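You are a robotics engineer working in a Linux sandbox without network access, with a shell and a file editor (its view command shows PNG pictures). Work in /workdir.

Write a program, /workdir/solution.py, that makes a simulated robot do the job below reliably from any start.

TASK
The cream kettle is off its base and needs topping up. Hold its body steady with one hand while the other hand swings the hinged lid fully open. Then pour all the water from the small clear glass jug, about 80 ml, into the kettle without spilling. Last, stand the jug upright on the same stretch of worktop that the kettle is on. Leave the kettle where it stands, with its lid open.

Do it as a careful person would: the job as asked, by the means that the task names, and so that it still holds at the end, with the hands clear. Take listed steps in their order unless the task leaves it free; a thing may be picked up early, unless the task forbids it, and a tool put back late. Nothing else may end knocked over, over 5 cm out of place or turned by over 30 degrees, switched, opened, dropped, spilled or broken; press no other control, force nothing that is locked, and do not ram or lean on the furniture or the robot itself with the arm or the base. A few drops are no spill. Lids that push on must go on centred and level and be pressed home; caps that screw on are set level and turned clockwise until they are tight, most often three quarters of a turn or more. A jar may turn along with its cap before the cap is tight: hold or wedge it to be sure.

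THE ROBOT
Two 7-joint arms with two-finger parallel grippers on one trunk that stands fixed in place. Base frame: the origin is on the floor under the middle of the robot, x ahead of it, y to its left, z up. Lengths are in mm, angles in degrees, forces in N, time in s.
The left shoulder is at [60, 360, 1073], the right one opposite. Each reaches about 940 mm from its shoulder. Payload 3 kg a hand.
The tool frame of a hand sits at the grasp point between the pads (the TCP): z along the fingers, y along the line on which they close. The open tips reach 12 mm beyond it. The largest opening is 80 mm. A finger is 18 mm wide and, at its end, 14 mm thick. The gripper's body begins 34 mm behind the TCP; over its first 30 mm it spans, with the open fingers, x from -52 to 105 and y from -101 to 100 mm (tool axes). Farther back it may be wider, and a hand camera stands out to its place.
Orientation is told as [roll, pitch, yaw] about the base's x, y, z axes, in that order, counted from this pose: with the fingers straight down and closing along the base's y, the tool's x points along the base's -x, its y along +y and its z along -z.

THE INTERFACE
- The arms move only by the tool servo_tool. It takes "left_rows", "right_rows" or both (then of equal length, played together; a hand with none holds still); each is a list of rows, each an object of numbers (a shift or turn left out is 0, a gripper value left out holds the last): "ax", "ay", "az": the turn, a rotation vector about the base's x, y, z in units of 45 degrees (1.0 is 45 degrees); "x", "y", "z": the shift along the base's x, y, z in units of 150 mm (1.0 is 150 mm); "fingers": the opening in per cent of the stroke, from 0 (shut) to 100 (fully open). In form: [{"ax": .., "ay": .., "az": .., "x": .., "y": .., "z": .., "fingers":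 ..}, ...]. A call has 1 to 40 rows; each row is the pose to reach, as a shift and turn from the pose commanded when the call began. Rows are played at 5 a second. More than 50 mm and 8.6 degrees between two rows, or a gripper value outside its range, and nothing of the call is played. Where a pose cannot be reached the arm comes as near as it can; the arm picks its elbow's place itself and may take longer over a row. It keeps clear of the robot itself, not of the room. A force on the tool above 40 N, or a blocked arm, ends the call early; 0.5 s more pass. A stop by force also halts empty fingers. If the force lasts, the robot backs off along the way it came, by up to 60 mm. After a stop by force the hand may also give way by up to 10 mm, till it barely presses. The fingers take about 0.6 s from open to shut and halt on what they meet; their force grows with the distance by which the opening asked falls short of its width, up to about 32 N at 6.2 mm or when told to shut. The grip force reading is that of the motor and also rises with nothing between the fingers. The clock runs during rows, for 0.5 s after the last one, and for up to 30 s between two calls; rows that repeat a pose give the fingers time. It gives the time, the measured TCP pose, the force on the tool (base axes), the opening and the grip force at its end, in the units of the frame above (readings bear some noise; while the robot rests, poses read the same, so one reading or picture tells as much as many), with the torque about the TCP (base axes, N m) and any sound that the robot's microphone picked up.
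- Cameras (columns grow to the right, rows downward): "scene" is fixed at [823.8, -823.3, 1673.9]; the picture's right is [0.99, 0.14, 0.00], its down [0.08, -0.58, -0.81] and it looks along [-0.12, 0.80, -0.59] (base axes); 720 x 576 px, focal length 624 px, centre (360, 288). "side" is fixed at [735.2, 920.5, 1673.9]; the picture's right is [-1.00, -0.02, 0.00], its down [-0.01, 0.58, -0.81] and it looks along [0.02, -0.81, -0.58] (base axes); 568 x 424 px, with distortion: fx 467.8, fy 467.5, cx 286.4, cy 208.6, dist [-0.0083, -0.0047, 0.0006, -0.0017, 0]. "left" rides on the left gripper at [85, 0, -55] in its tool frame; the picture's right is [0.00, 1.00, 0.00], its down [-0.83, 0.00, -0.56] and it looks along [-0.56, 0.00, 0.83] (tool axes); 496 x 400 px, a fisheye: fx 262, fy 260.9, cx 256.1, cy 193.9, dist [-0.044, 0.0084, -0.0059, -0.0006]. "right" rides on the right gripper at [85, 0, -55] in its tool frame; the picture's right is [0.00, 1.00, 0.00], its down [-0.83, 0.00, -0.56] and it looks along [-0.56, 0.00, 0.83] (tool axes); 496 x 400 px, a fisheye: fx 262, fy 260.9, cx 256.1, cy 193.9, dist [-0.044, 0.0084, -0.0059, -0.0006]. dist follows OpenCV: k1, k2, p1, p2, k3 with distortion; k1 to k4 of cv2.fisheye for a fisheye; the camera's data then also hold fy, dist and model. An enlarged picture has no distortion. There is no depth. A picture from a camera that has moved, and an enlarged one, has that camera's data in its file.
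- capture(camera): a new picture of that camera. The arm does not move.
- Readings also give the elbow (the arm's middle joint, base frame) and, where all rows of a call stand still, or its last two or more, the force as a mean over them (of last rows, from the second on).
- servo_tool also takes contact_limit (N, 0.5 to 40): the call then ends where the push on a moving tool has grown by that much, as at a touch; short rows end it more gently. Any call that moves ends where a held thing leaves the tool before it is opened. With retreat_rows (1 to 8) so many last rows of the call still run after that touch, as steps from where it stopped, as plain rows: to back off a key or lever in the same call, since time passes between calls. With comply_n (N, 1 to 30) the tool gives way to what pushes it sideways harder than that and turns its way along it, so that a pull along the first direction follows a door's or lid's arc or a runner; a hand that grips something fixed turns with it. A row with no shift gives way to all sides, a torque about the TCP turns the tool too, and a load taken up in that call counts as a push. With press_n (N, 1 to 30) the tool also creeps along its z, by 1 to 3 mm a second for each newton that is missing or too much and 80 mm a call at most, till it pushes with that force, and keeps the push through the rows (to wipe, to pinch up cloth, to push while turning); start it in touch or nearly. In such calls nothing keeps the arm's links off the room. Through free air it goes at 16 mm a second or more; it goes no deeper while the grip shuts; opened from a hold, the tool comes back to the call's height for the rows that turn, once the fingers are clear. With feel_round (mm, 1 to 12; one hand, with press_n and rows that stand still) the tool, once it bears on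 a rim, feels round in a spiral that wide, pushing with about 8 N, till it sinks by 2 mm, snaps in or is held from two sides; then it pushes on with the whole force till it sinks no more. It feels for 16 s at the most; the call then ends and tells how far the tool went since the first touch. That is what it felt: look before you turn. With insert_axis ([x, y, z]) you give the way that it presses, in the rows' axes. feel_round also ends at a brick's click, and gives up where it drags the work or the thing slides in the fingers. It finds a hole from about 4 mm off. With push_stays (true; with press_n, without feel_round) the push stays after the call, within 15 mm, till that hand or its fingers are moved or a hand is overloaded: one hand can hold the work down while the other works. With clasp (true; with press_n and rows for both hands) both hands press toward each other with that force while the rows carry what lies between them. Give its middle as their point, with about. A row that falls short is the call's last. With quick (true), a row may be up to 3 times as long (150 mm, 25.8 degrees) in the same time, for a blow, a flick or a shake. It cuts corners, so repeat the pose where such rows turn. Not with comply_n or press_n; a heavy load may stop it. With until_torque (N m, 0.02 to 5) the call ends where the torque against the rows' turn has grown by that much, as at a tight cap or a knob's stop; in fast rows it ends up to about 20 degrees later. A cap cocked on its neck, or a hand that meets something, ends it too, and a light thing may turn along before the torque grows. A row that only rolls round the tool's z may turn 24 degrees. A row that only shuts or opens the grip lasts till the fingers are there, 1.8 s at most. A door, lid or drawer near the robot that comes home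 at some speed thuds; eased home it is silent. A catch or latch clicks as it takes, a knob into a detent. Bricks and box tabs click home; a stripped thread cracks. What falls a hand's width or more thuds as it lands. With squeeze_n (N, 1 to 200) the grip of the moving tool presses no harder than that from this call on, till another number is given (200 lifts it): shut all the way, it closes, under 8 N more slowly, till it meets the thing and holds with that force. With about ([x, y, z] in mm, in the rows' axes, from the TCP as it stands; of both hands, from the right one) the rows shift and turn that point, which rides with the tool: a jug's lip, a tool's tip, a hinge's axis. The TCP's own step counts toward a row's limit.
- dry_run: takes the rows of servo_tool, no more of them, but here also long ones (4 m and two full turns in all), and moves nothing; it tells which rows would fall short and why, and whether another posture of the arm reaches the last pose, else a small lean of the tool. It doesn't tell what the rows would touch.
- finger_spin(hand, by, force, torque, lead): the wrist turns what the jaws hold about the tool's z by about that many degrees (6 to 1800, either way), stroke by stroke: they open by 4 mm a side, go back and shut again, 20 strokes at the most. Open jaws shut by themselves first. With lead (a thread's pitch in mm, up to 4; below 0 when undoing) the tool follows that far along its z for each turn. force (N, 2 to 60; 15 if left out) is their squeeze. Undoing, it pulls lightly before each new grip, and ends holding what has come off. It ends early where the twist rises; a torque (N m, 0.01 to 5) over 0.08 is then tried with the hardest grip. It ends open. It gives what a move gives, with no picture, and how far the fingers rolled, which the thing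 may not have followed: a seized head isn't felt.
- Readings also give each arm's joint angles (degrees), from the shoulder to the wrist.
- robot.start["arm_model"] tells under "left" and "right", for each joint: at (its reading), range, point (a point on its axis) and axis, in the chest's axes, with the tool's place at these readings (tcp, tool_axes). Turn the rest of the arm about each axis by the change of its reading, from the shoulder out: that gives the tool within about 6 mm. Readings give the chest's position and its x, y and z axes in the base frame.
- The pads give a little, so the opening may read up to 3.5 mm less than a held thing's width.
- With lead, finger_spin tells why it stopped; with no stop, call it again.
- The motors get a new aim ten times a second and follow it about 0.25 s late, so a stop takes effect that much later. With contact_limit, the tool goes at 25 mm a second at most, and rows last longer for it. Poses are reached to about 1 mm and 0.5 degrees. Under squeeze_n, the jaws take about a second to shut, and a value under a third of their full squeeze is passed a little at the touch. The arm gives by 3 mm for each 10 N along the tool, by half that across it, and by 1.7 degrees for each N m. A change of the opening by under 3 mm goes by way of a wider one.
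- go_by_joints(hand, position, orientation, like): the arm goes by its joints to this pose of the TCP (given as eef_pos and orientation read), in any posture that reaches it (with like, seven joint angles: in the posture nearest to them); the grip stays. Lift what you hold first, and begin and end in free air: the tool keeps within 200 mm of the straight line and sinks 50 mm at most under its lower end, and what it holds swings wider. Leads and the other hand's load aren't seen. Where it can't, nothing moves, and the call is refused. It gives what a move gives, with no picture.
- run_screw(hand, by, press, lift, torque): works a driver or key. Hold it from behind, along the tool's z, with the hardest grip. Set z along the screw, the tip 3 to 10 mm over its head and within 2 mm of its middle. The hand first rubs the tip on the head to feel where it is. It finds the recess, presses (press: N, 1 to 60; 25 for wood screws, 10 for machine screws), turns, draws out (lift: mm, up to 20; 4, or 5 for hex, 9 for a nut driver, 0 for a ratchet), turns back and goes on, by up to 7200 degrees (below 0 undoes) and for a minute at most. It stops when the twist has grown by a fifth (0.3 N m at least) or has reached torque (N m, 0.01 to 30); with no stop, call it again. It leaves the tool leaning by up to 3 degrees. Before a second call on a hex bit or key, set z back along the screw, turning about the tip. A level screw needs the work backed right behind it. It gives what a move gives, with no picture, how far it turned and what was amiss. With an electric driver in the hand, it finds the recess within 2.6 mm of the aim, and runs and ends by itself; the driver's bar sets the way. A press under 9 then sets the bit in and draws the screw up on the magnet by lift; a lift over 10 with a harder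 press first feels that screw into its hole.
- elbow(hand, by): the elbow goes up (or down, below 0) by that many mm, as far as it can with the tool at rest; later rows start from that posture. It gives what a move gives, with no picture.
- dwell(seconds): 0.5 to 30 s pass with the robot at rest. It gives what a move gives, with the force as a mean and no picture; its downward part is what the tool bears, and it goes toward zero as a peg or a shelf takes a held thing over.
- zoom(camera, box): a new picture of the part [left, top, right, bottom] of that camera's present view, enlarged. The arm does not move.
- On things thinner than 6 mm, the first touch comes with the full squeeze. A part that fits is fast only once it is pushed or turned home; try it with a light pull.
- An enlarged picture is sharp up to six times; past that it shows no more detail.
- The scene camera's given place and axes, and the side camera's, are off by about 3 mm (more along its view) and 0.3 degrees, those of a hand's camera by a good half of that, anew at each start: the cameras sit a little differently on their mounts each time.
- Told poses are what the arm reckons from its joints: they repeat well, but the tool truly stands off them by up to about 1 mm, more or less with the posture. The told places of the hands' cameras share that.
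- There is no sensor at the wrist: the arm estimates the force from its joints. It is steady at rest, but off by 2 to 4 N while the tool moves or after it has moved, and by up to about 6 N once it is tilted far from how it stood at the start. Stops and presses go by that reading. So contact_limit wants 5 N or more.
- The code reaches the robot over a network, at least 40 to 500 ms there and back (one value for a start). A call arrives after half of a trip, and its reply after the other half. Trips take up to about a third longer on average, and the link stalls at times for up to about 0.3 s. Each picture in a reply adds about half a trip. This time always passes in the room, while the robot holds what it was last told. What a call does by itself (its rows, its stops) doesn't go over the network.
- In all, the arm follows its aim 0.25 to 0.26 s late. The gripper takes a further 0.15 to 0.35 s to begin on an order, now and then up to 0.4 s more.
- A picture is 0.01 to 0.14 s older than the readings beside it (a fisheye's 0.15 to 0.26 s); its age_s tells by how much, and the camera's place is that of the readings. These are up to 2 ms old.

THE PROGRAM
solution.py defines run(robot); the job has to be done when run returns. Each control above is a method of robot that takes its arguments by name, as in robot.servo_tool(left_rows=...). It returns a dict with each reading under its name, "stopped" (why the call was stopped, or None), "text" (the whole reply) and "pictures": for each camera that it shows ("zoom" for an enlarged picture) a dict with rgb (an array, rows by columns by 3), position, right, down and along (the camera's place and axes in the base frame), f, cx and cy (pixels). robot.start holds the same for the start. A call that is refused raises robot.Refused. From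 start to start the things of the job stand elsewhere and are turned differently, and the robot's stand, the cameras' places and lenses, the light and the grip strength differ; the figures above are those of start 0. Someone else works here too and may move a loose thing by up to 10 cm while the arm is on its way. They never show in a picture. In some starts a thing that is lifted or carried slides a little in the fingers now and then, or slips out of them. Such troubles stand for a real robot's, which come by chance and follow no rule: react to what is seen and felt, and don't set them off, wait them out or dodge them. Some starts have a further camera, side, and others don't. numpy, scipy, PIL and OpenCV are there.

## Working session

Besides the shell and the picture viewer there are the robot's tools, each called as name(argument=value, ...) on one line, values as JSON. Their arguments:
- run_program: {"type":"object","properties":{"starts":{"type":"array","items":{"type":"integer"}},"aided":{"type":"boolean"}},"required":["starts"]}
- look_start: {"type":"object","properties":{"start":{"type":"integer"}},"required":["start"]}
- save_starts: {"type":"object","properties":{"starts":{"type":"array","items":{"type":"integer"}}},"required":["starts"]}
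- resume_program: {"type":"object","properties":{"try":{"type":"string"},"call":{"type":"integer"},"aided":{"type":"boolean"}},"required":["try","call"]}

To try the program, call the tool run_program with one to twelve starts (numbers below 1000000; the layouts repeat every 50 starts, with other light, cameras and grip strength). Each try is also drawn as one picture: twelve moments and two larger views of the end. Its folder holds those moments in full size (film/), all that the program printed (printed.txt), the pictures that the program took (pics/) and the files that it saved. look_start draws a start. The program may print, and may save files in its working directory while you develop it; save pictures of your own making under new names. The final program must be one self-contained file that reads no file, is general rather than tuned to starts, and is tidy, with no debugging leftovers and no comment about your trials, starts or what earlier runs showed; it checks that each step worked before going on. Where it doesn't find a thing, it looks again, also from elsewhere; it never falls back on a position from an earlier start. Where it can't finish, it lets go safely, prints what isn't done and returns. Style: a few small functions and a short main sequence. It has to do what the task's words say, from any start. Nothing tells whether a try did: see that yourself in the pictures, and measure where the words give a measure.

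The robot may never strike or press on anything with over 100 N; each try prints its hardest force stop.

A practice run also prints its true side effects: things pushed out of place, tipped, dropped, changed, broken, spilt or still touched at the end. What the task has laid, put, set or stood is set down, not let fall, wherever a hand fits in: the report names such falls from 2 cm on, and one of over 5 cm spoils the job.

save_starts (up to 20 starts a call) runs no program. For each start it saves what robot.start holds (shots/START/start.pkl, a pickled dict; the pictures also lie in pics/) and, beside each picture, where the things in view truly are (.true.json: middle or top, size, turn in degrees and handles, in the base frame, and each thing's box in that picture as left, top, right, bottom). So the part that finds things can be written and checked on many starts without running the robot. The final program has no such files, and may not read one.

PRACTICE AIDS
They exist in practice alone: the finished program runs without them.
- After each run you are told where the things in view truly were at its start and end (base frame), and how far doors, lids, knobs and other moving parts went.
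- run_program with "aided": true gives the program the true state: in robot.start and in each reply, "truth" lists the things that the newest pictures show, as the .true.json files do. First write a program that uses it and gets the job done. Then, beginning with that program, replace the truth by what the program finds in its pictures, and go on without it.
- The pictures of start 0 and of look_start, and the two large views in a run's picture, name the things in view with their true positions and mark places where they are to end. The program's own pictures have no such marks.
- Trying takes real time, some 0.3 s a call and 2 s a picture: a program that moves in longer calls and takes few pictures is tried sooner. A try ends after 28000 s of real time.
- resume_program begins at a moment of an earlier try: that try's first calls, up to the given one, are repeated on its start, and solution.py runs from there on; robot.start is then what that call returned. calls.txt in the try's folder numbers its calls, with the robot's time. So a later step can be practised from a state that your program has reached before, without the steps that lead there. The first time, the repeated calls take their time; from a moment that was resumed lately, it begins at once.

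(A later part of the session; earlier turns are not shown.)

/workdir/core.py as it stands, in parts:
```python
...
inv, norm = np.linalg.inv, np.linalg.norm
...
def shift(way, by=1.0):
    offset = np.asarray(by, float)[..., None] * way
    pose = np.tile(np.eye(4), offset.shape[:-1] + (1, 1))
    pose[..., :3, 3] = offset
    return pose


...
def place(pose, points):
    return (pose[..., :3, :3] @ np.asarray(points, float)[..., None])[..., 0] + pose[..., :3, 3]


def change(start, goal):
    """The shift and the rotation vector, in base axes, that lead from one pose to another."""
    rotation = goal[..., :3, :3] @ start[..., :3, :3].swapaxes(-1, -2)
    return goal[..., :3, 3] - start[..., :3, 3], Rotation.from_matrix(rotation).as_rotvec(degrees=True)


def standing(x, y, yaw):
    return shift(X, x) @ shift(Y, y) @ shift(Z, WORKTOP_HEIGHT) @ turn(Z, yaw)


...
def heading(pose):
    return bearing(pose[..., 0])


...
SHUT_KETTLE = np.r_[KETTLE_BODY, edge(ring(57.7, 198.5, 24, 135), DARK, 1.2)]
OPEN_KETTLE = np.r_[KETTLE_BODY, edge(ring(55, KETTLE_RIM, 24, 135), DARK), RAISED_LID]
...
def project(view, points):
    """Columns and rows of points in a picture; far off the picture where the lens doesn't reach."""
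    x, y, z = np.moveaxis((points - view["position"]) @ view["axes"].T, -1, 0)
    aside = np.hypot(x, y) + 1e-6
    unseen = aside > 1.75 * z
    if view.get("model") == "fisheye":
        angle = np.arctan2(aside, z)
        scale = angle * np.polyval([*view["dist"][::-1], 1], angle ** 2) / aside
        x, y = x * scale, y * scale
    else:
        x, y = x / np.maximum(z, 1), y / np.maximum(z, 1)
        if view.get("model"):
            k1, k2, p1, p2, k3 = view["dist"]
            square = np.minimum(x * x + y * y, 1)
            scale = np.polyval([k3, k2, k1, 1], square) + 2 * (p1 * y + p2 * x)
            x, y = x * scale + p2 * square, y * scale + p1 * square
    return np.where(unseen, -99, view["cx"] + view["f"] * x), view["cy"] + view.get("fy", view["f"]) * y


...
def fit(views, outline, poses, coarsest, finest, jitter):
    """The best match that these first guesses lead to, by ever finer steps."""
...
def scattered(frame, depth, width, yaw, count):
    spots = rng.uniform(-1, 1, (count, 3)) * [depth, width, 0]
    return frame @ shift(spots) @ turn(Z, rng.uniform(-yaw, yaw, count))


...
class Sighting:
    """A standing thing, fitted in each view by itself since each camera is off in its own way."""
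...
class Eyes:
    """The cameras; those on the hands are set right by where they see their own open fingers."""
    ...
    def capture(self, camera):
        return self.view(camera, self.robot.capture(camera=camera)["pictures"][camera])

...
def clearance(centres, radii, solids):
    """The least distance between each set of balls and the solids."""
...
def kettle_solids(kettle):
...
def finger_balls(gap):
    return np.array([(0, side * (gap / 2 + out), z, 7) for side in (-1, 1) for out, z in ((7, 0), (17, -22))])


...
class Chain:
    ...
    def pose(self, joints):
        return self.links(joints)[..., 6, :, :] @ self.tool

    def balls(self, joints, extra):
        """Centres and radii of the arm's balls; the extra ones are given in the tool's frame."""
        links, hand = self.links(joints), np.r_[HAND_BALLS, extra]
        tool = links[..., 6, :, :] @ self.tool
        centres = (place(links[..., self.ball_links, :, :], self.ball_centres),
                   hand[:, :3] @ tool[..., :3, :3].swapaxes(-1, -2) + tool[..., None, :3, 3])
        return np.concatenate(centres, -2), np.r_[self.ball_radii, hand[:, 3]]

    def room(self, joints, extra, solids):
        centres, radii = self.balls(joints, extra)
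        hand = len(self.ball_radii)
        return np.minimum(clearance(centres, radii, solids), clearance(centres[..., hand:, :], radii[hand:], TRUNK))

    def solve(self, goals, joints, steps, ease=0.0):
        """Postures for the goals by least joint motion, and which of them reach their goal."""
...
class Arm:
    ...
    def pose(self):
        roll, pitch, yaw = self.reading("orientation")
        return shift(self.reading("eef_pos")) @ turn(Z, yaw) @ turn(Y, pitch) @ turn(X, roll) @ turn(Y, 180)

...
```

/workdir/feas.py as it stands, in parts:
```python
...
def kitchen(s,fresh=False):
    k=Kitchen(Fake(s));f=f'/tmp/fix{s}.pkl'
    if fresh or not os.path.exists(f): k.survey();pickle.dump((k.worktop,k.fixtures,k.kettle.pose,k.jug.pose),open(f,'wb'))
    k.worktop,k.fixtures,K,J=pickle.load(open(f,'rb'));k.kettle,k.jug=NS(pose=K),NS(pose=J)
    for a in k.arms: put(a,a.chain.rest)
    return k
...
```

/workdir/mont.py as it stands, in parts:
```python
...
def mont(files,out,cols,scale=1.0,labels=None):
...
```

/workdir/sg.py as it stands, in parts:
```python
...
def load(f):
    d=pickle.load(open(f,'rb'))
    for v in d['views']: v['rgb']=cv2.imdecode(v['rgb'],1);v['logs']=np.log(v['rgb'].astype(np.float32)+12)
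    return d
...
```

run_program(starts=[153,155,156,158,160,161,163,165,166,169,174,179])

```text
start 153: the program ran to its end; ended at 250 s after 90 calls; force stops 0; side effects: none; picture: runs/027_start153/film.png
truly, at the start (base frame, mm): kettle middle [622.0, -73.0, 1008.0], turned 84.0 degrees; kettle lid middle [619.0, -101.0, 1109.0], turned to -0.0 degrees (shut 0.0, open 82.0); glass jug middle [656.0, 210.0, 960.0], turned -91.0 degrees; right sink unit worktop top [838.0, 27.0, 910.0], turned -90.0 degrees
truly, at the end (base frame, mm): kettle middle [620.0, -72.0, 1008.0], turned 85.0 degrees; kettle lid middle [622.0, -50.0, 1166.0], turned to 81.8 degrees (shut 0.0, open 82.0); glass jug middle [648.0, 225.0, 960.0], turned -96.0 degrees; right sink unit worktop top [838.0, 27.0, 910.0], turned -90.0 degrees
truly, parts that move: kettle lid turns from 0 (shut) to 82 (open) degrees: -0 at the start, -0 to 82 on the way, 81.8 at the end; kettle switch turns from 0 (shut) to 14 (open) degrees: -0 at the start, -0 to -0 on the way, 0 at the end; sink unit cupboard drawer slides from 0 (shut) to 475 (open) mm: 0 at the start, 0 to 0 on the way, 0 at the end
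Done.

start 155: the program ran to its end; ended at 217 s after 81 calls; force stops 0; side effects: none; picture: runs/027_start155/film.png
truly, at the start (base frame, mm): kettle middle [593.0, -164.0, 1008.0], turned -47.0 degrees; kettle lid middle [575.0, -143.0, 1109.0], turned to -0.0 degrees (shut 0.0, open 82.0); glass jug middle [705.0, 55.0, 960.0], turned -34.0 degrees; right sink unit worktop top [788.0, -22.0, 910.0], turned -90.0 degrees
truly, at the end (base frame, mm): kettle middle [592.0, -164.0, 1008.0], turned -48.0 degrees; kettle lid middle [607.0, -180.0, 1166.0], turned to 81.8 degrees (shut 0.0, open 82.0); glass jug middle [707.0, 59.0, 960.0], turned -41.0 degrees; right sink unit worktop top [788.0, -22.0, 910.0], turned -90.0 degrees
truly, parts that move: kettle lid turns from 0 (shut) to 82 (open) degrees: -0 at the start, -0 to 82 on the way, 81.8 at the end; kettle switch turns from 0 (shut) to 14 (open) degrees: -0 at the start, -0 to -0 on the way, 0 at the end; sink unit cupboard drawer slides from 0 (shut) to 475 (open) mm: 0 at the start, 0 to 0 on the way, 0 at the end
Done.

start 156: the program ran to its end; ended at 218 s after 90 calls; force stops 0; side effects: none; picture: runs/027_start156/film.png
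truly, at the start (base frame, mm): kettle middle [555.0, -113.0, 1008.0], turned 89.0 degrees; kettle lid middle [554.0, -141.0, 1109.0], turned to -0.0 degrees (shut 0.0, open 82.0); glass jug middle [633.0, 162.0, 960.0], turned -24.0 degrees; right sink unit worktop top [788.0, 78.0, 910.0], turned -90.0 degrees
truly, at the end (base frame, mm): kettle middle [557.0, -113.0, 1008.0], turned 89.0 degrees; kettle lid middle [557.0, -91.0, 1166.0], turned to 81.8 degrees (shut 0.0, open 82.0); glass jug middle [645.0, 198.0, 960.0], turned -11.0 degrees; right sink unit worktop top [788.0, 78.0, 910.0], turned -90.0 degrees
truly, parts that move: kettle lid turns from 0 (shut) to 82 (open) degrees: -0 at the start, -0 to 81.9 on the way, 81.8 at the end; kettle switch turns from 0 (shut) to 14 (open) degrees: -0 at the start, -0 to -0 on the way, 0 at the end; sink unit cupboard drawer slides from 0 (shut) to 475 (open) mm: 0 at the start, 0 to 0 on the way, 0 at the end
Done.

start 158: the program ran to its end; ended at 200 s after 79 calls; force stops 0; side effects: none; picture: runs/027_start158/film.png
truly, at the start (base frame, mm): kettle middle [599.0, -196.0, 1008.0], turned -44.0 degrees; kettle lid middle [580.0, -176.0, 1109.0], turned to -0.0 degrees (shut 0.0, open 82.0); glass jug middle [537.0, 62.0, 960.0], turned 110.0 degrees; right sink unit worktop top [788.0, -22.0, 910.0], turned -90.0 degrees
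truly, at the end (base frame, mm): kettle middle [599.0, -197.0, 1008.0], turned -45.0 degrees; kettle lid middle [615.0, -212.0, 1166.0], turned to 81.9 degrees (shut 0.0, open 82.0); glass jug middle [556.0, 65.0, 960.0], turned 112.0 degrees; right sink unit worktop top [788.0, -22.0, 910.0], turned -90.0 degrees
truly, parts that move: kettle lid turns from 0 (shut) to 82 (open) degrees: -0 at the start, -0 to 82 on the way, 81.9 at the end; kettle switch turns from 0 (shut) to 14 (open) degrees: -0 at the start, -0 to -0 on the way, 0 at the end; sink unit cupboard drawer slides from 0 (shut) to 475 (open) mm: 0 at the start, 0 to 0 on the way, 0 at the end
Done.

start 160: the program ran to its end; ended at 209 s after 85 calls; force stops 0; side effects: none; picture: runs/027_start160/film.png
truly, at the start (base frame, mm): kettle middle [666.0, -238.0, 1008.0], turned -9.0 degrees; kettle lid middle [638.0, -233.0, 1109.0], turned to -0.0 degrees (shut 0.0, open 82.0); glass jug middle [744.0, 30.0, 960.0], turned 28.0 degrees; right sink unit worktop top [838.0, 27.0, 910.0], turned -90.0 degrees
truly, at the end (base frame, mm): kettle middle [665.0, -239.0, 1008.0], turned -10.0 degrees; kettle lid middle [687.0, -242.0, 1166.0], turned to 81.8 degrees (shut 0.0, open 82.0); glass jug middle [743.0, 26.0, 960.0], turned 17.0 degrees; right sink unit worktop top [838.0, 27.0, 910.0], turned -90.0 degrees
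truly, parts that move: kettle lid turns from 0 (shut) to 82 (open) degrees: -0 at the start, -0 to 82 on the way, 81.8 at the end; kettle switch turns from 0 (shut) to 14 (open) degrees: -0 at the start, -0 to -0 on the way, 0 at the end; sink unit cupboard drawer slides from 0 (shut) to 475 (open) mm: 0 at the start, 0 to 0 on the way, 0 at the end
Done.

start 161: the program ran to its end; ended at 205 s after 81 calls; force stops 0; side effects: none; picture: runs/027_start161/film.png
truly, at the start (base frame, mm): kettle middle [613.0, -100.0, 1008.0], turned -53.0 degrees; kettle lid middle [597.0, -77.0, 1109.0], turned to -0.0 degrees (shut 0.0, open 82.0); glass jug middle [723.0, 117.0, 960.0], turned -175.0 degrees; right sink unit worktop top [788.0, 27.0, 910.0], turned -90.0 degrees
truly, at the end (base frame, mm): kettle middle [614.0, -99.0, 1008.0], turned -52.0 degrees; kettle lid middle [628.0, -116.0, 1166.0], turned to 81.8 degrees (shut 0.0, open 82.0); glass jug middle [729.0, 120.0, 960.0], turned -173.0 degrees; right sink unit worktop top [788.0, 27.0, 910.0], turned -90.0 degrees
truly, parts that move: kettle lid turns from 0 (shut) to 82 (open) degrees: -0 at the start, -0 to 81.9 on the way, 81.8 at the end; kettle switch turns from 0 (shut) to 14 (open) degrees: -0 at the start, -0 to -0 on the way, 0 at the end; sink unit cupboard drawer slides from 0 (shut) to 475 (open) mm: 0 at the start, 0 to 0 on the way, 0 at the end
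Done.

start 163: the program ran to its end; ended at 221 s after 90 calls; force stops 0; side effects: none; picture: runs/027_start163/film.png
truly, at the start (base frame, mm): kettle middle [657.0, -80.0, 1008.0], turned -157.0 degrees; kettle lid middle [683.0, -70.0, 1109.0], turned to -0.0 degrees (shut 0.0, open 82.0); glass jug middle [773.0, 181.0, 960.0], turned -13.0 degrees; right sink unit worktop top [788.0, 27.0, 910.0], turned -90.0 degrees
truly, at the end (base frame, mm): kettle middle [656.0, -79.0, 1008.0], turned -158.0 degrees; kettle lid middle [637.0, -88.0, 1166.0], turned to 81.8 degrees (shut 0.0, open 82.0); glass jug middle [760.0, 166.0, 960.0], turned -13.0 degrees; right sink unit worktop top [788.0, 27.0, 910.0], turned -90.0 degrees
truly, parts that move: kettle lid turns from 0 (shut) to 82 (open) degrees: -0 at the start, -0 to 81.9 on the way, 81.8 at the end; kettle switch turns from 0 (shut) to 14 (open) degrees: -0 at the start, -0 to -0 on the way, 0 at the end; sink unit cupboard drawer slides from 0 (shut) to 475 (open) mm: 0 at the start, 0 to 0 on the way, 0 at the end
Done.

start 165: the program ran to its end; ended at 216 s after 86 calls; force stops 0; side effects: none; picture: runs/027_start165/film.png
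truly, at the start (base frame, mm): kettle middle [661.0, -42.0, 1008.0], turned 47.0 degrees; kettle lid middle [642.0, -62.0, 1109.0], turned to -0.0 degrees (shut 0.0, open 82.0); glass jug middle [678.0, 382.0, 960.0], turned 7.0 degrees; right sink unit worktop top [788.0, 27.0, 910.0], turned -90.0 degrees
truly, at the end (base frame, mm): kettle middle [661.0, -41.0, 1008.0], turned 48.0 degrees; kettle lid middle [675.0, -25.0, 1166.0], turned to 81.8 degrees (shut 0.0, open 82.0); glass jug middle [692.0, 320.0, 960.0], turned 14.0 degrees; right sink unit worktop top [788.0, 27.0, 910.0], turned -90.0 degrees
truly, parts that move: kettle lid turns from 0 (shut) to 82 (open) degrees: -0 at the start, -0 to 81.9 on the way, 81.8 at the end; kettle switch turns from 0 (shut) to 14 (open) degrees: -0 at the start, -0 to -0 on the way, 0 at the end; sink unit cupboard drawer slides from 0 (shut) to 475 (open) mm: 0 at the start, 0 to 0 on the way, 0 at the end; tap lever turns from 0 (shut) to 40 (open) degrees: 0 at the start, 0 to 0 on the way, 0 at the end; tap spout turns from 0 (shut) to 60 (open) degrees: 0 at the start, 0 to 0 on the way, 0 at the end
Done.

start 166: the program ran to its end; ended at 201 s after 82 calls; force stops 0; side effects: none; picture: runs/027_start166/film.png
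truly, at the start (base frame, mm): kettle middle [632.0, -228.0, 1008.0], turned -100.0 degrees; kettle lid middle [637.0, -200.0, 1109.0], turned to -0.0 degrees (shut 0.0, open 82.0); glass jug middle [821.0, 190.0, 960.0], turned -12.0 degrees; right sink unit worktop top [838.0, 27.0, 910.0], turned -90.0 degrees
truly, at the end (base frame, mm): kettle middle [632.0, -227.0, 1008.0], turned -100.0 degrees; kettle lid middle [628.0, -249.0, 1166.0], turned to 81.8 degrees (shut 0.0, open 82.0); glass jug middle [819.0, 178.0, 960.0], turned -9.0 degrees; right sink unit worktop top [838.0, 27.0, 910.0], turned -90.0 degrees
truly, parts that move: kettle lid turns from 0 (shut) to 82 (open) degrees: -0 at the start, -0 to 81.9 on the way, 81.8 at the end; kettle switch turns from 0 (shut) to 14 (open) degrees: -0 at the start, -0 to -0 on the way, 0 at the end; sink unit cupboard drawer slides from 0 (shut) to 475 (open) mm: 0 at the start, 0 to 0 on the way, 0 at the end; tap spout turns from 0 (shut) to 60 (open) degrees: 0 at the start, 0 to 0 on the way, 0 at the end
Done.

start 169: the program ran to its end; ended at 207 s after 81 calls; force stops 0; side effects: none; picture: runs/027_start169/film.png
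truly, at the start (base frame, mm): kettle middle [544.0, 270.0, 1008.0], turned -101.0 degrees; kettle lid middle [549.0, 297.0, 1109.0], turned to -0.0 degrees (shut 0.0, open 82.0); glass jug middle [522.0, 630.0, 960.0], turned -47.0 degrees; right sink unit worktop top [573.0, 541.0, 910.0], turned -45.0 degrees; kettle switch middle [444.0, 264.0, 932.0], turned to -0.0 degrees (shut 0.0, open 14.0)
truly, at the end (base frame, mm): kettle middle [543.0, 269.0, 1008.0], turned -101.0 degrees; kettle lid middle [539.0, 248.0, 1166.0], turned to 81.8 degrees (shut 0.0, open 82.0); glass jug middle [479.0, 588.0, 960.0], turned -64.0 degrees; right sink unit worktop top [573.0, 541.0, 910.0], turned -45.0 degrees
truly, parts that move: kettle lid turns from 0 (shut) to 82 (open) degrees: -0 at the start, -0 to 81.9 on the way, 81.8 at the end; kettle switch turns from 0 (shut) to 14 (open) degrees: -0 at the start, -0 to -0 on the way, 0 at the end; sink unit cupboard drawer slides from 0 (shut) to 475 (open) mm: 0 at the start, 0 to 0 on the way, 0 at the end
Done.

start 174: the program ran to its end; ended at 225 s after 88 calls; force stops 0; side effects: none; picture: runs/027_start174/film.png
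truly, at the start (base frame, mm): kettle middle [604.0, 18.0, 1008.0], turned 58.0 degrees; kettle lid middle [588.0, -6.0, 1109.0], turned to -0.0 degrees (shut 0.0, open 82.0); glass jug middle [799.0, 170.0, 960.0], turned 177.0 degrees; right sink unit worktop top [788.0, -22.0, 910.0], turned -90.0 degrees
truly, at the end (base frame, mm): kettle middle [604.0, 18.0, 1008.0], turned 58.0 degrees; kettle lid middle [615.0, 37.0, 1166.0], turned to 81.8 degrees (shut 0.0, open 82.0); glass jug middle [749.0, 191.0, 960.0], turned 158.0 degrees; right sink unit worktop top [788.0, -22.0, 910.0], turned -90.0 degrees
truly, parts that move: kettle lid turns from 0 (shut) to 82 (open) degrees: -0 at the start, -0 to 82 on the way, 81.8 at the end; kettle switch turns from 0 (shut) to 14 (open) degrees: -0 at the start, -0 to -0 on the way, 0 at the end; sink unit cupboard drawer slides from 0 (shut) to 475 (open) mm: 0 at the start, 0 to 0 on the way, 0 at the end; tap spout turns from 0 (shut) to 60 (open) degrees: 0 at the start, 0 to 0 on the way, 0 at the end
Done.

start 179: the program ran to its end; ended at 363 s after 135 calls; force stops 0; side effects: none; picture: runs/027_start179/film.png
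truly, at the start (base frame, mm): kettle middle [670.0, -193.0, 1008.0], turned 4.0 degrees; kettle lid middle [642.0, -194.0, 1109.0], turned to -0.0 degrees (shut 0.0, open 82.0); glass jug middle [819.0, 33.0, 960.0], turned 10.0 degrees; right sink unit worktop top [838.0, -22.0, 910.0], turned -90.0 degrees
truly, at the end (base frame, mm): kettle middle [683.0, -205.0, 1008.0], turned 1.0 degrees; kettle lid middle [705.0, -204.0, 1166.0], turned to 81.8 degrees (shut 0.0, open 82.0); glass jug middle [790.0, 28.0, 960.0], turned -4.0 degrees; right sink unit worktop top [838.0, -22.0, 910.0], turned -90.0 degrees
truly, parts that move: kettle lid turns from 0 (shut) to 82 (open) degrees: -0 at the start, -0 to 82 on the way, 81.8 at the end; kettle switch turns from 0 (shut) to 14 (open) degrees: -0 at the start, -0 to -0 on the way, 0 at the end; sink unit cupboard drawer slides from 0 (shut) to 475 (open) mm: 0 at the start, 0 to 0 on the way, 0 at the end
Setback: the kettle isn't where it was.
Done.
```

```bash
cd /workdir; cp solution.py good_027.py; cut -c1-150 runs/027_start179/calls.txt | sed -n 1,100p; ls runs/027_start179/pics | grep png | tr '\n' ' '
```

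```text
1 1.8 s go_by_joints
2 4.3 s go_by_joints
3 4.7 s capture
4 5.3 s capture
5 5.9 s capture
6 6.5 s capture
7 34.2 s go_by_joints
8 35.6 s dwell
9 36.0 s capture
10 39.5 s go_by_joints
11 48.9 s go_by_joints
12 51.7 s go_by_joints
13 52.1 s capture
14 52.7 s capture
15 53.2 s capture
16 53.8 s capture
17 58.3 s servo_tool
18 62.3 s servo_tool
19 65.0 s servo_tool
20 67.8 s go_by_joints
21 70.7 s servo_tool
22 74.2 s servo_tool
23 77.1 s servo_tool
24 82.8 s servo_tool
25 84.7 s servo_tool
26 86.6 s servo_tool
27 89.3 s go_by_joints
28 91.2 s go_by_joints
29 94.2 s servo_tool
30 96.4 s servo_tool
31 99.2 s go_by_joints
32 102.1 s go_by_joints
33 102.6 s capture
34 103.2 s capture
35 103.8 s capture
36 104.3 s capture
37 122.8 s go_by_joints
38 125.1 s go_by_joints
39 126.6 s dwell
40 127.1 s capture
41 127.7 s zoom
42 130.5 s go_by_joints
43 132.9 s go_by_joints
44 146.4 s go_by_joints
45 148.2 s go_by_joints
46 150.1 s go_by_joints
47 152.2 s go_by_joints
48 152.6 s capture
49 153.3 s capture
50 153.9 s capture
51 154.5 s capture
52 158.1 s servo_tool
53 162.8 s servo_tool
54 164.9 s servo_tool
55 167.8 s servo_tool
56 171.6 s go_by_joints
57 173.8 s go_by_joints
58 175.5 s go_by_joints
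59 177.1 s go_by_joints
60 177.5 s capture
61 178.1 s capture
62 178.7 s capture
63 179.2 s capture
64 186.9 s go_by_joints
65 188.4 s go_by_joints
66 190.6 s go_by_joints
67 192.9 s go_by_joints
68 194.7 s servo_tool
69 198.0 s servo_tool
70 200.8 s servo_tool
71 203.1 s servo_tool
72 207.8 s go_by_joints
73 209.8 s go_by_joints
74 211.5 s go_by_joints
75 213.2 s go_by_joints
76 213.6 s capture
77 214.1 s capture
78 214.7 s capture
79 215.3 s capture
80 231.4 s go_by_joints
81 234.6 s go_by_joints
82 236.0 s dwell
83 236.4 s capture
84 237.0 s zoom
85 240.5 s go_by_joints
86 243.7 s go_by_joints
87 251.2 s go_by_joints
88 253.7 s go_by_joints
89 255.5 s go_by_joints
90 257.3 s go_by_joints
91 257.7 s capture
92 258.3 s capture
93 258.9 s capture
94 259.4 s capture
95 263.5 s servo_tool
96 268.2 s servo_tool
97 270.2 s servo_tool
98 273.1 s servo_tool
99 277.2 s go_by_joints
100 279.5 s go_by_joints
000_left.png 000_right.png 000_scene.png 000_side.png 003_scene.png 004_right.png 005_left.png 006_side.png 010_right.png 016_scene.png 017_right.png 018_left.png 019_side.png 044_scene.png 045_right.png 046_left.png 047_side.png 052_left.png 053_zoom.png 062_scene.png 063_right.png 064_left.png 065_side.png 076_scene.png 077_right.png 078_left.png 079_side.png 095_scene.png 096_right.png 097_left.png 098_side.png 103_right.png 104_zoom.png 113_scene.png 114_right.png 115_left.png 116_side.png 126_scene.png 127_right.png 128_left.png 129_side.png 154_scene.png 155_right.png 156_left.png 157_side.png 158_zoom.png 159_zoom.png 160_zoom.png 162_zoom.png 
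```

View /workdir/runs/027_start179/film.png

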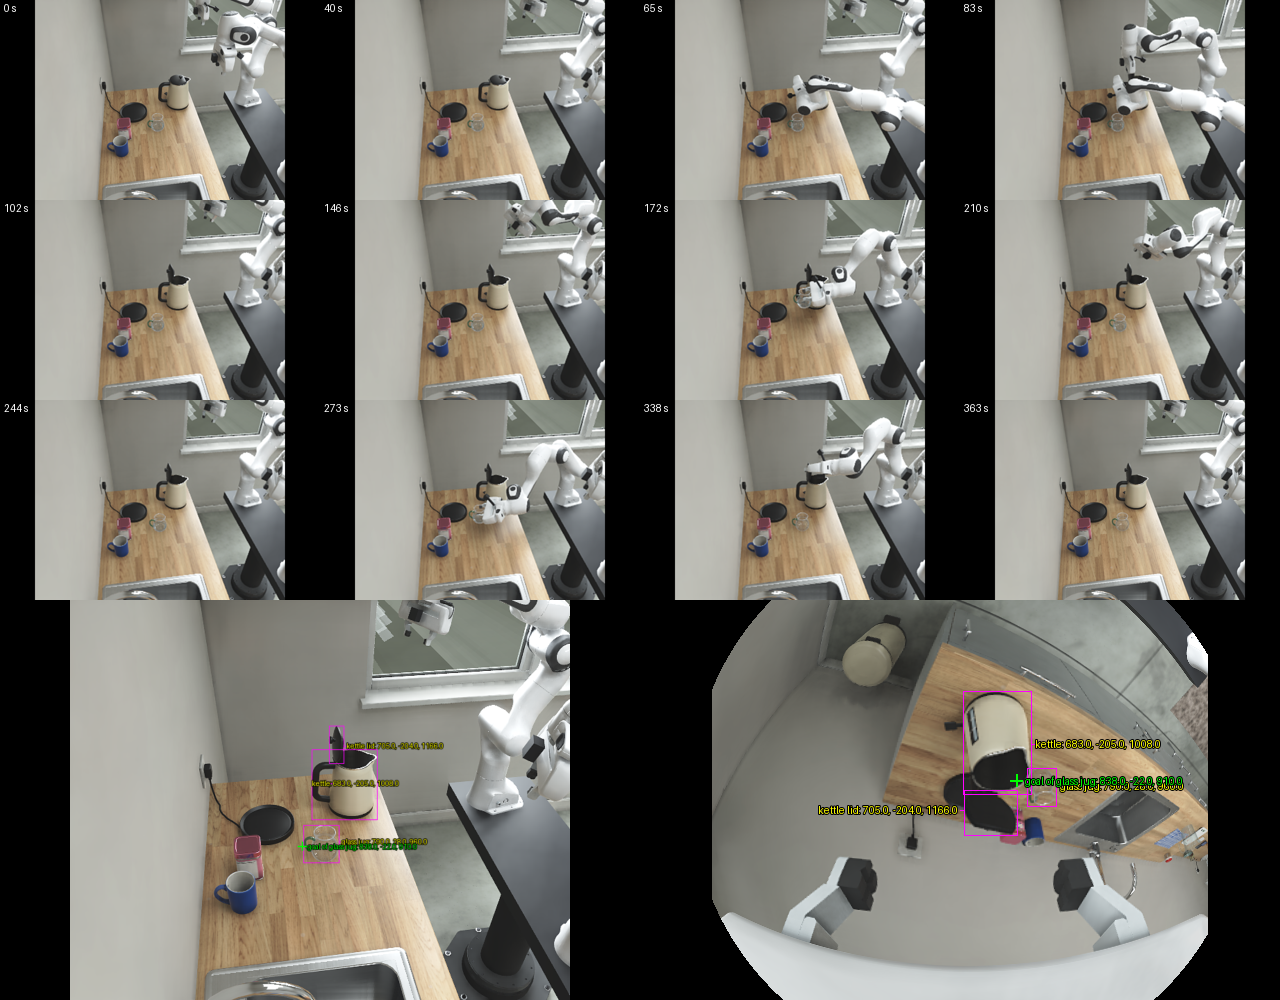

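```bash
cd /workdir; cat > kp.py <<'E'
from core import *
import json,sys,glob,dev
def view(f):
    p=json.load(open(f[:-4]+'.json'));p={k:(np.array(v) if isinstance(v,list) else v) for k,v in p.items()};p['rgb']=cv2.imread(f)[...,::-1]
    e=Eyes.__new__(Eyes);e.errors={};return e.view('x',p)
if __name__=='__main__':
  r=sys.argv[1];g=standing(*map(float,sys.argv[2:5]))
  for cam in ('scene','side'):
    for f in sorted(glob.glob(f'runs/{r}/pics/*_{cam}.png')):
        try: v=view(f)
        except FileNotFoundError: v['rgb']=cv2.imread(f)[...,::-1];v['logs']=np.log(v['rgb'].astype(np.float32)+12)
        o=OPEN_KETTLE if int(f.split('/')[-1][:3])>30 else SHUT_KETTLE
        s=Sighting([v],o,fit([v],o,scattered(g,40,40,15,2000),10,3,on_worktop));print(f[-13:],np.round(s.pose[:2,3],1),round(heading(s.pose),1),s.scores.round(2))
E
python kp.py 027_start179 645 -195 4; python - <<'E'
import cv2,dev
dev.mont([cv2.resize(cv2.imread(f'runs/027_start179/pics/{n}.png'),(640,500)) for n in ('062_scene','065_side','076_scene','079_side')],'v/a.png',2)
E
```

```text
000_scene.png [ 635.2 -194.4] 4.1 [0.59]
003_scene.png [ 635.1 -194.5] 4.1 [0.59]
016_scene.png [ 634.9 -193.4] 3.1 [0.18]
044_scene.png [ 637.2 -194.8] 4.8 [0.51]
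062_scene.png [ 637.5 -194.8] 4.9 [0.38]
076_scene.png [ 648.2 -205.5] 1.4 [0.53]
095_scene.png [ 648.1 -205.2] 1.3 [0.52]
113_scene.png [ 648.3 -205.1] 1.3 [0.48]
126_scene.png [ 648.3 -205.4] 1.2 [0.53]
154_scene.png [ 648.2 -204.9] 1.2 [0.52]
/000_side.png [ 639.5 -194.2] 4.9 [0.58]
/006_side.png [ 639.3 -194.3] 5.0 [0.58]
/019_side.png [ 639.3 -194.3] 4.9 [0.55]
/047_side.png [ 642.  -194.7] 5.5 [0.45]
/065_side.png [ 642.  -194.5] 5.3 [0.41]
/079_side.png [ 652.9 -204.7] 1.5 [0.45]
/098_side.png [ 652.9 -204.6] 1.4 [0.46]
/116_side.png [ 652.8 -204.8] 1.4 [0.45]
/129_side.png [ 652.6 -204.8] 1.5 [0.45]
/157_side.png [ 652.9 -204.7] 1.6 [0.47]
```

View /workdir/v/a.png

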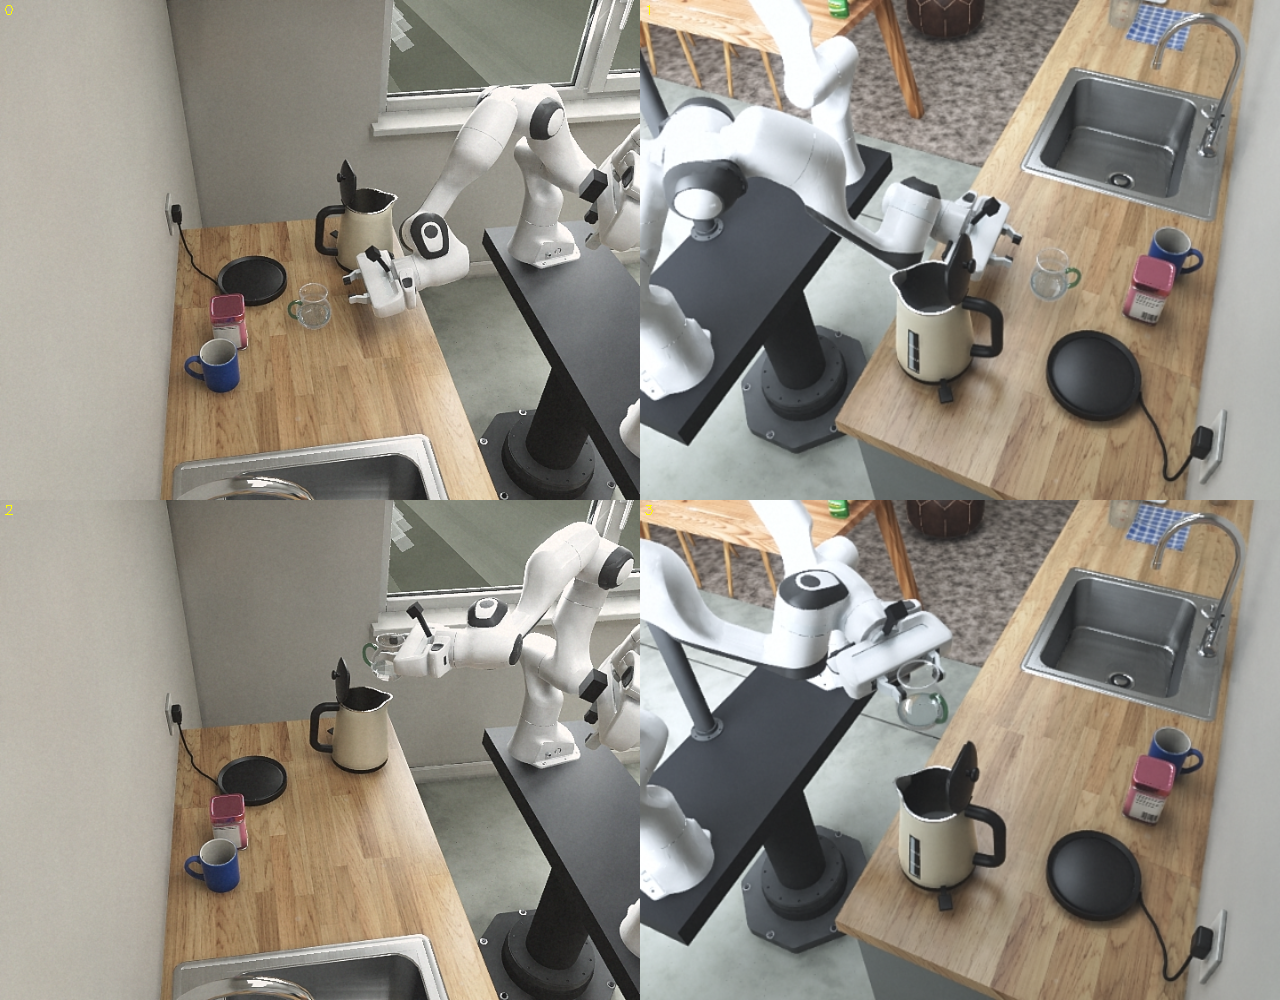

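```bash
cd /workdir; cat > probe.py <<'E'
import sys,pickle; sys.path.insert(0,'/workdir')
from core import *
import core,dev,tracer
class Stop(BaseException): pass
def run(robot):
    robot=tracer.Tr(robot);L=[]
    bp=core.best_plan
    def best(A,p,c):
        r=bp(A,p,c)
        if 'a pour' in c: L.append(('plan',r[:2]));print('plan',np.round(r[0].joints).tolist(),r[0].cost)
        return r
    core.best_plan=best
    rt=core.route
    def route(*a):
        r=rt(*a);L.append(('route',robot.n,a[1],r,a[4]));return r
    core.route=route
    ga=tracer.Tr.__getattr__
    def g(s,name):
        f=ga(s,name)
        def call(**k):
            o=f(**k)
            if s.n>=52 and name!='capture':
                t={t['name']:t for t in s.r.capture(camera='scene')['truth']}
                print(s.n,name,np.round(o['right_joint angles']).tolist(),np.round(k.get('like',[])).tolist(),o['right_force'],t['kettle']['centre']);L.append((s.n,k,o['right_joint angles']))
            if s.n>=59: raise Stop
            return o
        return call
    tracer.Tr.__getattr__=g
    try: core.run(robot)
    except Stop: pickle.dump(L,open('L.pkl','wb'))
E
cp probe.py solution.py
```

```text
(no output)
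```

run_program(starts=[179], aided=true)

```text
start 179: the program ran to its end; ended at 171 s after 67 calls; force stops 0; side effects: jug is still touched; picture: runs/028_start179/film.png
truly, at the start (base frame, mm): kettle middle [670.0, -193.0, 1008.0], turned 4.0 degrees; kettle lid middle [642.0, -194.0, 1109.0], turned to -0.0 degrees (shut 0.0, open 82.0); glass jug middle [819.0, 33.0, 960.0], turned 10.0 degrees; right sink unit worktop top [838.0, -22.0, 910.0], turned -90.0 degrees
truly, at the end (base frame, mm): kettle middle [671.0, -193.0, 1008.0], turned 5.0 degrees; kettle lid middle [693.0, -191.0, 1166.0], turned to 81.8 degrees (shut 0.0, open 82.0); glass jug middle [597.0, -162.0, 1256.0], turned 36.0 degrees; right sink unit worktop top [838.0, -22.0, 910.0], turned -90.0 degrees; kettle switch middle [703.0, -288.0, 932.0], turned to 0.0 degrees (shut 0.0, open 14.0)
truly, parts that move: kettle lid turns from 0 (shut) to 82 (open) degrees: -0 at the start, -0 to 82 on the way, 81.8 at the end; kettle switch turns from 0 (shut) to 14 (open) degrees: -0 at the start, -0 to -0 on the way, 0 at the end; sink unit cupboard drawer slides from 0 (shut) to 475 (open) mm: 0 at the start, 0 to 0 on the way, 0 at the end
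plan [[56.0, 38.0, -21.0, 90.0, -86.0, 46.0, -57.0], [54.0, 42.0, -21.0, 85.0, -85.0, 44.0, -58.0], [51.0, 46.0, -21.0, 80.0, -84.0, 42.0, -59.0], [48.0, 50.0, -21.0, 74.0, -83.0, 40.0, -61.0], [47.0, 47.0, -20.0, 74.0, -82.0, 41.0, -65.0], [47.0, 44.0, -20.0, 74.0, -80.0, 41.0, -69.0]] 1.444572206577121
52 servo_tool [56.0, 38.0, -20.0, 90.0, -86.0, 47.0, -56.0] [] [-1.6, -2.5, -1.5] [671.0, -193.0, 1008.0]
53 servo_tool [47.0, 50.0, -19.0, 74.0, -84.0, 41.0, -62.0] [] [-2.5, 0.3, 0.6] [671.0, -193.0, 1008.0]
54 servo_tool [47.0, 50.0, -20.0, 74.0, -84.0, 41.0, -62.0] [] [-2.4, -1.3, 0.0] [671.0, -193.0, 1008.0]
55 servo_tool [46.0, 44.0, -19.0, 74.0, -81.0, 41.0, -68.0] [] [-0.1, -3.2, -4.0] [671.0, -193.0, 1008.0]
56 go_by_joints [51.0, 23.0, -18.0, 91.0, -86.0, 38.0, -74.0] [52.0, 23.0, -20.0, 91.0, -85.0, 38.0, -74.0] [-0.4, -0.3, -2.7] [671.0, -193.0, 1008.0]
57 go_by_joints [52.0, 4.0, -18.0, 106.0, -90.0, 33.0, -78.0] [57.0, 4.0, -23.0, 106.0, -90.0, 33.0, -78.0] [0.0, -1.8, -3.4] [671.0, -193.0, 1008.0]
58 go_by_joints [58.0, -13.0, -25.0, 118.0, -96.0, 26.0, -80.0] [61.0, -14.0, -28.0, 118.0, -97.0, 26.0, -80.0] [-1.6, -2.0, -3.5] [671.0, -193.0, 1008.0]
59 go_by_joints [56.0, -27.0, -34.0, 130.0, -104.0, 19.0, -86.0] [59.0, -28.0, -37.0, 130.0, -105.0, 21.0, -86.0] [-1.1, -0.4, -2.6] [671.0, -193.0, 1008.0]
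```

```bash
cd /workdir; cat > solution.py <<'E'
def run(robot):
    s=robot.start;t={t['name']:t for t in robot.capture(camera='scene')['truth']};robot.capture(camera='side');robot.capture(camera='left')
    print(s.get('right_joint angles'),s.get('right_eef_pos'),s.get('right_force'),t['kettle']['centre'],t['kettle'].get('tilt'))
E
```

```text
(no output)
```

resume_program(try="027_start179", call=55, aided=true)

```text
start 179: the program ran to its end; ended at 170 s after 3 calls; force stops 0; side effects: jug is still touched; picture: runs/029_start179/film.png
truly, at the start (base frame, mm): kettle middle [670.0, -193.0, 1008.0], turned 4.0 degrees; kettle lid middle [642.0, -194.0, 1109.0], turned to -0.0 degrees (shut 0.0, open 82.0); glass jug middle [819.0, 33.0, 960.0], turned 10.0 degrees; right sink unit worktop top [838.0, -22.0, 910.0], turned -90.0 degrees
truly, at the end (base frame, mm): kettle middle [683.0, -205.0, 1008.0], turned 1.0 degrees; kettle lid middle [705.0, -204.0, 1166.0], turned to 81.9 degrees (shut 0.0, open 82.0); glass jug middle [820.0, 32.0, 1028.0], turned 10.0 degrees; right sink unit worktop top [838.0, -22.0, 910.0], turned -90.0 degrees; lid middle [1008.0, 65.0, 1017.0], turned -90.0 degrees; tea tin middle [1008.0, 65.0, 966.0], turned -90.0 degrees; kettle base middle [948.0, -132.0, 921.0], turned -90.0 degrees; mug middle [1048.0, 185.0, 957.0], turned 0.0 degrees; sink unit cupboard drawer middle [775.0, -79.0, 778.0], slid to 0.0 (shut 0.0, open 475.0); kettle switch middle [709.0, -301.0, 932.0], turned to 0.0 degrees (shut 0.0, open 14.0); kettle base cord middle [1100.0, -230.0, 939.0]; kettle base plug middle [1138.0, -270.0, 1060.0], turned -90.0 degrees
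truly, parts that move: kettle lid turns from 0 (shut) to 82 (open) degrees: -0 at the start, -0 to 82 on the way, 81.9 at the end; kettle switch turns from 0 (shut) to 14 (open) degrees: -0 at the start, -0 to -0 on the way, 0 at the end; sink unit cupboard drawer slides from 0 (shut) to 475 (open) mm: 0 at the start, 0 to 0 on the way, 0 at the end
[23.1, 39.4, 9.1, 80.3, -123.0, 34.7, -52.6] [807.5, 30.3, 1059.3] [-0.7, -3.6, -1.6] [683.0, -205.0, 1008.0] 0
```

resume_program(try="027_start179", call=56, aided=true)

```text
start 179: the program ran to its end; ended at 174 s after 3 calls; force stops 0; side effects: jug is still touched; picture: runs/030_start179/film.png
truly, at the start (base frame, mm): kettle middle [670.0, -193.0, 1008.0], turned 4.0 degrees; kettle lid middle [642.0, -194.0, 1109.0], turned to -0.0 degrees (shut 0.0, open 82.0); glass jug middle [819.0, 33.0, 960.0], turned 10.0 degrees; right sink unit worktop top [838.0, -22.0, 910.0], turned -90.0 degrees
truly, at the end (base frame, mm): kettle middle [683.0, -205.0, 1008.0], turned 1.0 degrees; kettle lid middle [705.0, -204.0, 1166.0], turned to 81.9 degrees (shut 0.0, open 82.0); glass jug middle [776.0, 20.0, 1135.0], turned 3.0 degrees; right sink unit worktop top [838.0, -22.0, 910.0], turned -90.0 degrees; lid middle [1008.0, 65.0, 1017.0], turned -90.0 degrees; tea tin middle [1008.0, 65.0, 966.0], turned -90.0 degrees; kettle base middle [948.0, -132.0, 921.0], turned -90.0 degrees; mug middle [1048.0, 185.0, 957.0], turned 0.0 degrees; kettle switch middle [709.0, -301.0, 932.0], turned to 0.0 degrees (shut 0.0, open 14.0); sink unit cupboard drawer middle [775.0, -79.0, 778.0], slid to 0.0 (shut 0.0, open 475.0)
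truly, parts that move: kettle lid turns from 0 (shut) to 82 (open) degrees: -0 at the start, -0 to 81.9 on the way, 81.9 at the end; sink unit cupboard drawer slides from 0 (shut) to 475 (open) mm: 0 at the start, 0 to 0 on the way, 0 at the end; kettle switch turns from 0 (shut) to 14 (open) degrees: 0 at the start, 0 to 0 on the way, 0 at the end
[21.8, 25.5, 13.8, 90.6, -113.1, 43.8, -58.6] [762.4, 18.1, 1164.5] [-1.5, -2.4, -1.2] [683.0, -205.0, 1008.0] 0
```

resume_program(try="027_start179", call=52, aided=true)

```text
start 179: the program ran to its end; ended at 160 s after 3 calls; force stops 0; side effects: none; picture: runs/031_start179/film.png
truly, at the start (base frame, mm): kettle middle [670.0, -193.0, 1008.0], turned 4.0 degrees; kettle lid middle [642.0, -194.0, 1109.0], turned to -0.0 degrees (shut 0.0, open 82.0); glass jug middle [819.0, 33.0, 960.0], turned 10.0 degrees; right sink unit worktop top [838.0, -22.0, 910.0], turned -90.0 degrees
truly, at the end (base frame, mm): kettle middle [672.0, -193.0, 1008.0], turned 5.0 degrees; kettle lid middle [694.0, -190.0, 1166.0], turned to 82.0 degrees (shut 0.0, open 82.0); glass jug middle [819.0, 33.0, 960.0], turned 10.0 degrees; right sink unit worktop top [838.0, -22.0, 910.0], turned -90.0 degrees; sink unit cupboard drawer middle [775.0, -79.0, 778.0], slid to 0.0 (shut 0.0, open 475.0); lid middle [1008.0, 65.0, 1017.0], turned -90.0 degrees; kettle base middle [948.0, -132.0, 921.0], turned -90.0 degrees; tea tin middle [1008.0, 65.0, 966.0], turned -90.0 degrees; kettle switch middle [704.0, -287.0, 932.0], turned to 0.0 degrees (shut 0.0, open 14.0); mug middle [1048.0, 185.0, 957.0], turned 0.0 degrees
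truly, parts that move: kettle lid turns from 0 (shut) to 82 (open) degrees: -0 at the start, -0 to 82 on the way, 82 at the end; kettle switch turns from 0 (shut) to 14 (open) degrees: -0 at the start, -0 to -0 on the way, 0 at the end; sink unit cupboard drawer slides from 0 (shut) to 475 (open) mm: 0 at the start, 0 to 0 on the way, 0 at the end
[26.0, 30.4, 10.4, 102.0, -129.7, 45.4, -39.6] [717.9, 27.8, 1006.2] [-1.4, -3.0, 1.8] [672.0, -193.0, 1008.0] 0
```

resume_program(try="027_start179", call=53, aided=true)

```text
start 179: the program ran to its end; ended at 165 s after 3 calls; force stops 0; side effects: jug is still touched; kettle is still touched; picture: runs/032_start179/film.png
truly, at the start (base frame, mm): kettle middle [670.0, -193.0, 1008.0], turned 4.0 degrees; kettle lid middle [642.0, -194.0, 1109.0], turned to -0.0 degrees (shut 0.0, open 82.0); glass jug middle [819.0, 33.0, 960.0], turned 10.0 degrees; right sink unit worktop top [838.0, -22.0, 910.0], turned -90.0 degrees
truly, at the end (base frame, mm): kettle middle [683.0, -205.0, 1008.0], turned 1.0 degrees; kettle lid middle [705.0, -204.0, 1166.0], turned to 81.9 degrees (shut 0.0, open 82.0); glass jug middle [820.0, 33.0, 960.0], turned 10.0 degrees; right sink unit worktop top [838.0, -22.0, 910.0], turned -90.0 degrees; lid middle [1008.0, 65.0, 1017.0], turned -90.0 degrees; tea tin middle [1008.0, 65.0, 966.0], turned -90.0 degrees; kettle base middle [948.0, -132.0, 921.0], turned -90.0 degrees; sink unit cupboard drawer middle [775.0, -79.0, 778.0], slid to 0.0 (shut 0.0, open 475.0); mug middle [1048.0, 185.0, 957.0], turned 0.0 degrees; kettle switch middle [709.0, -301.0, 932.0], turned to 0.0 degrees (shut 0.0, open 14.0); kettle base cord middle [1100.0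, -230.0, 939.0]; kettle base plug middle [1138.0, -270.0, 1060.0], turned -90.0 degrees
truly, parts that move: kettle lid turns from 0 (shut) to 82 (open) degrees: -0 at the start, -0 to 82 on the way, 81.9 at the end; sink unit cupboard drawer slides from 0 (shut) to 475 (open) mm: 0 at the start, 0 to 0 on the way, 0 at the end; kettle switch turns from 0 (shut) to 14 (open) degrees: 0 at the start, 0 to 0 on the way, 0 at the end
[23.7, 44.9, 9.0, 80.3, -129.2, 38.2, -45.4] [806.5, 31.2, 989.6] [-3.0, -2.0, 0.6] [683.0, -205.0, 1008.0] 0
```

```bash
cd /workdir; cp good_027.py solution.py; python - <<'E'
from core import *
import feas,kp,glob,dev
k=feas.kitchen(29);c=k.arms[1].chain
def K(x,y,a): return standing(x,y,a)@shift(X,-28.5)
K0,K1=K(672,-193,5),K(683,-205,1)
q0=np.array([26.0, 30.4, 10.4, 102.0, -129.7, 45.4, -39.6]);q1=np.array([23.7, 44.9, 9.0, 80.3, -129.2, 38.2, -45.4])
for q,KK in((q0,K0),(q1,K0),(q1,K1)):
    ce,r=c.balls(q,finger_balls(80));cl=np.array([clearance(ce[i:i+1],r[i:i+1],kettle_solids(KK)) for i in range(len(r))]);print(cl.round()[:17])
P=c.pose(q0),c.pose(q1);path=np.array([shift(change(*P)[0],t)@P[0] for t in np.linspace(0,1,4)]);q=q0[None]
for p in path: q=c.solve(p[None],q,4)[0]
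print(q.round(1),c.room(q,finger_balls(80),kettle_solids(K0)))
ims=[]
for cam in ('scene','side','left'):
    f=sorted(glob.glob(f'runs/032_start179/pics/*_{cam}.png'))[-1]
    try: v=kp.view(f)
    except FileNotFoundError: v=kp.view(f'runs/027_start179/pics/000_{cam}.png')
    im=cv2.imread(f);m=np.array(project(v,place(K1,[-30,80,170])));h=70 if cam!='left' else 60;s=320/h
    im=cv2.warpAffine(im,np.array([[s,0,(h-m[0])*s],[0,s,(h-m[1])*s]]),(640,640),flags=cv2.INTER_CUBIC)
    ce,r=c.balls(q1,finger_balls(80))
    for p,rr in list(zip(ce,r))[6:16]:
        u=(np.array(project(v,p))-m+h)*s;cv2.circle(im,tuple(u.round().astype(int).tolist()),int(rr*v['f']/(norm(p-v['position']) if cam=='left' else (p-v['position'])@v['along'])*s),(0,0,255),1)
    ims.append(im)
dev.mont(ims,'v/a.png',2)
E
```

```text
[457. 414. 384. 372. 282. 325. 218. 167. 173. 182. 164. 130.  74. 110.
 126. 147. 204.]
[457. 395. 342. 310. 206. 245. 143.  93. 107. 122. 114.  95.  35.  93.
  97. 107. 223.]
[465. 403. 350. 319. 214. 255. 151. 102. 118. 133. 125. 105.  46. 103.
 108. 120. 229.]
[[  23.4   44.9    9.4   80.3 -129.4   38.2  -45.6]] [34.88728937]
```

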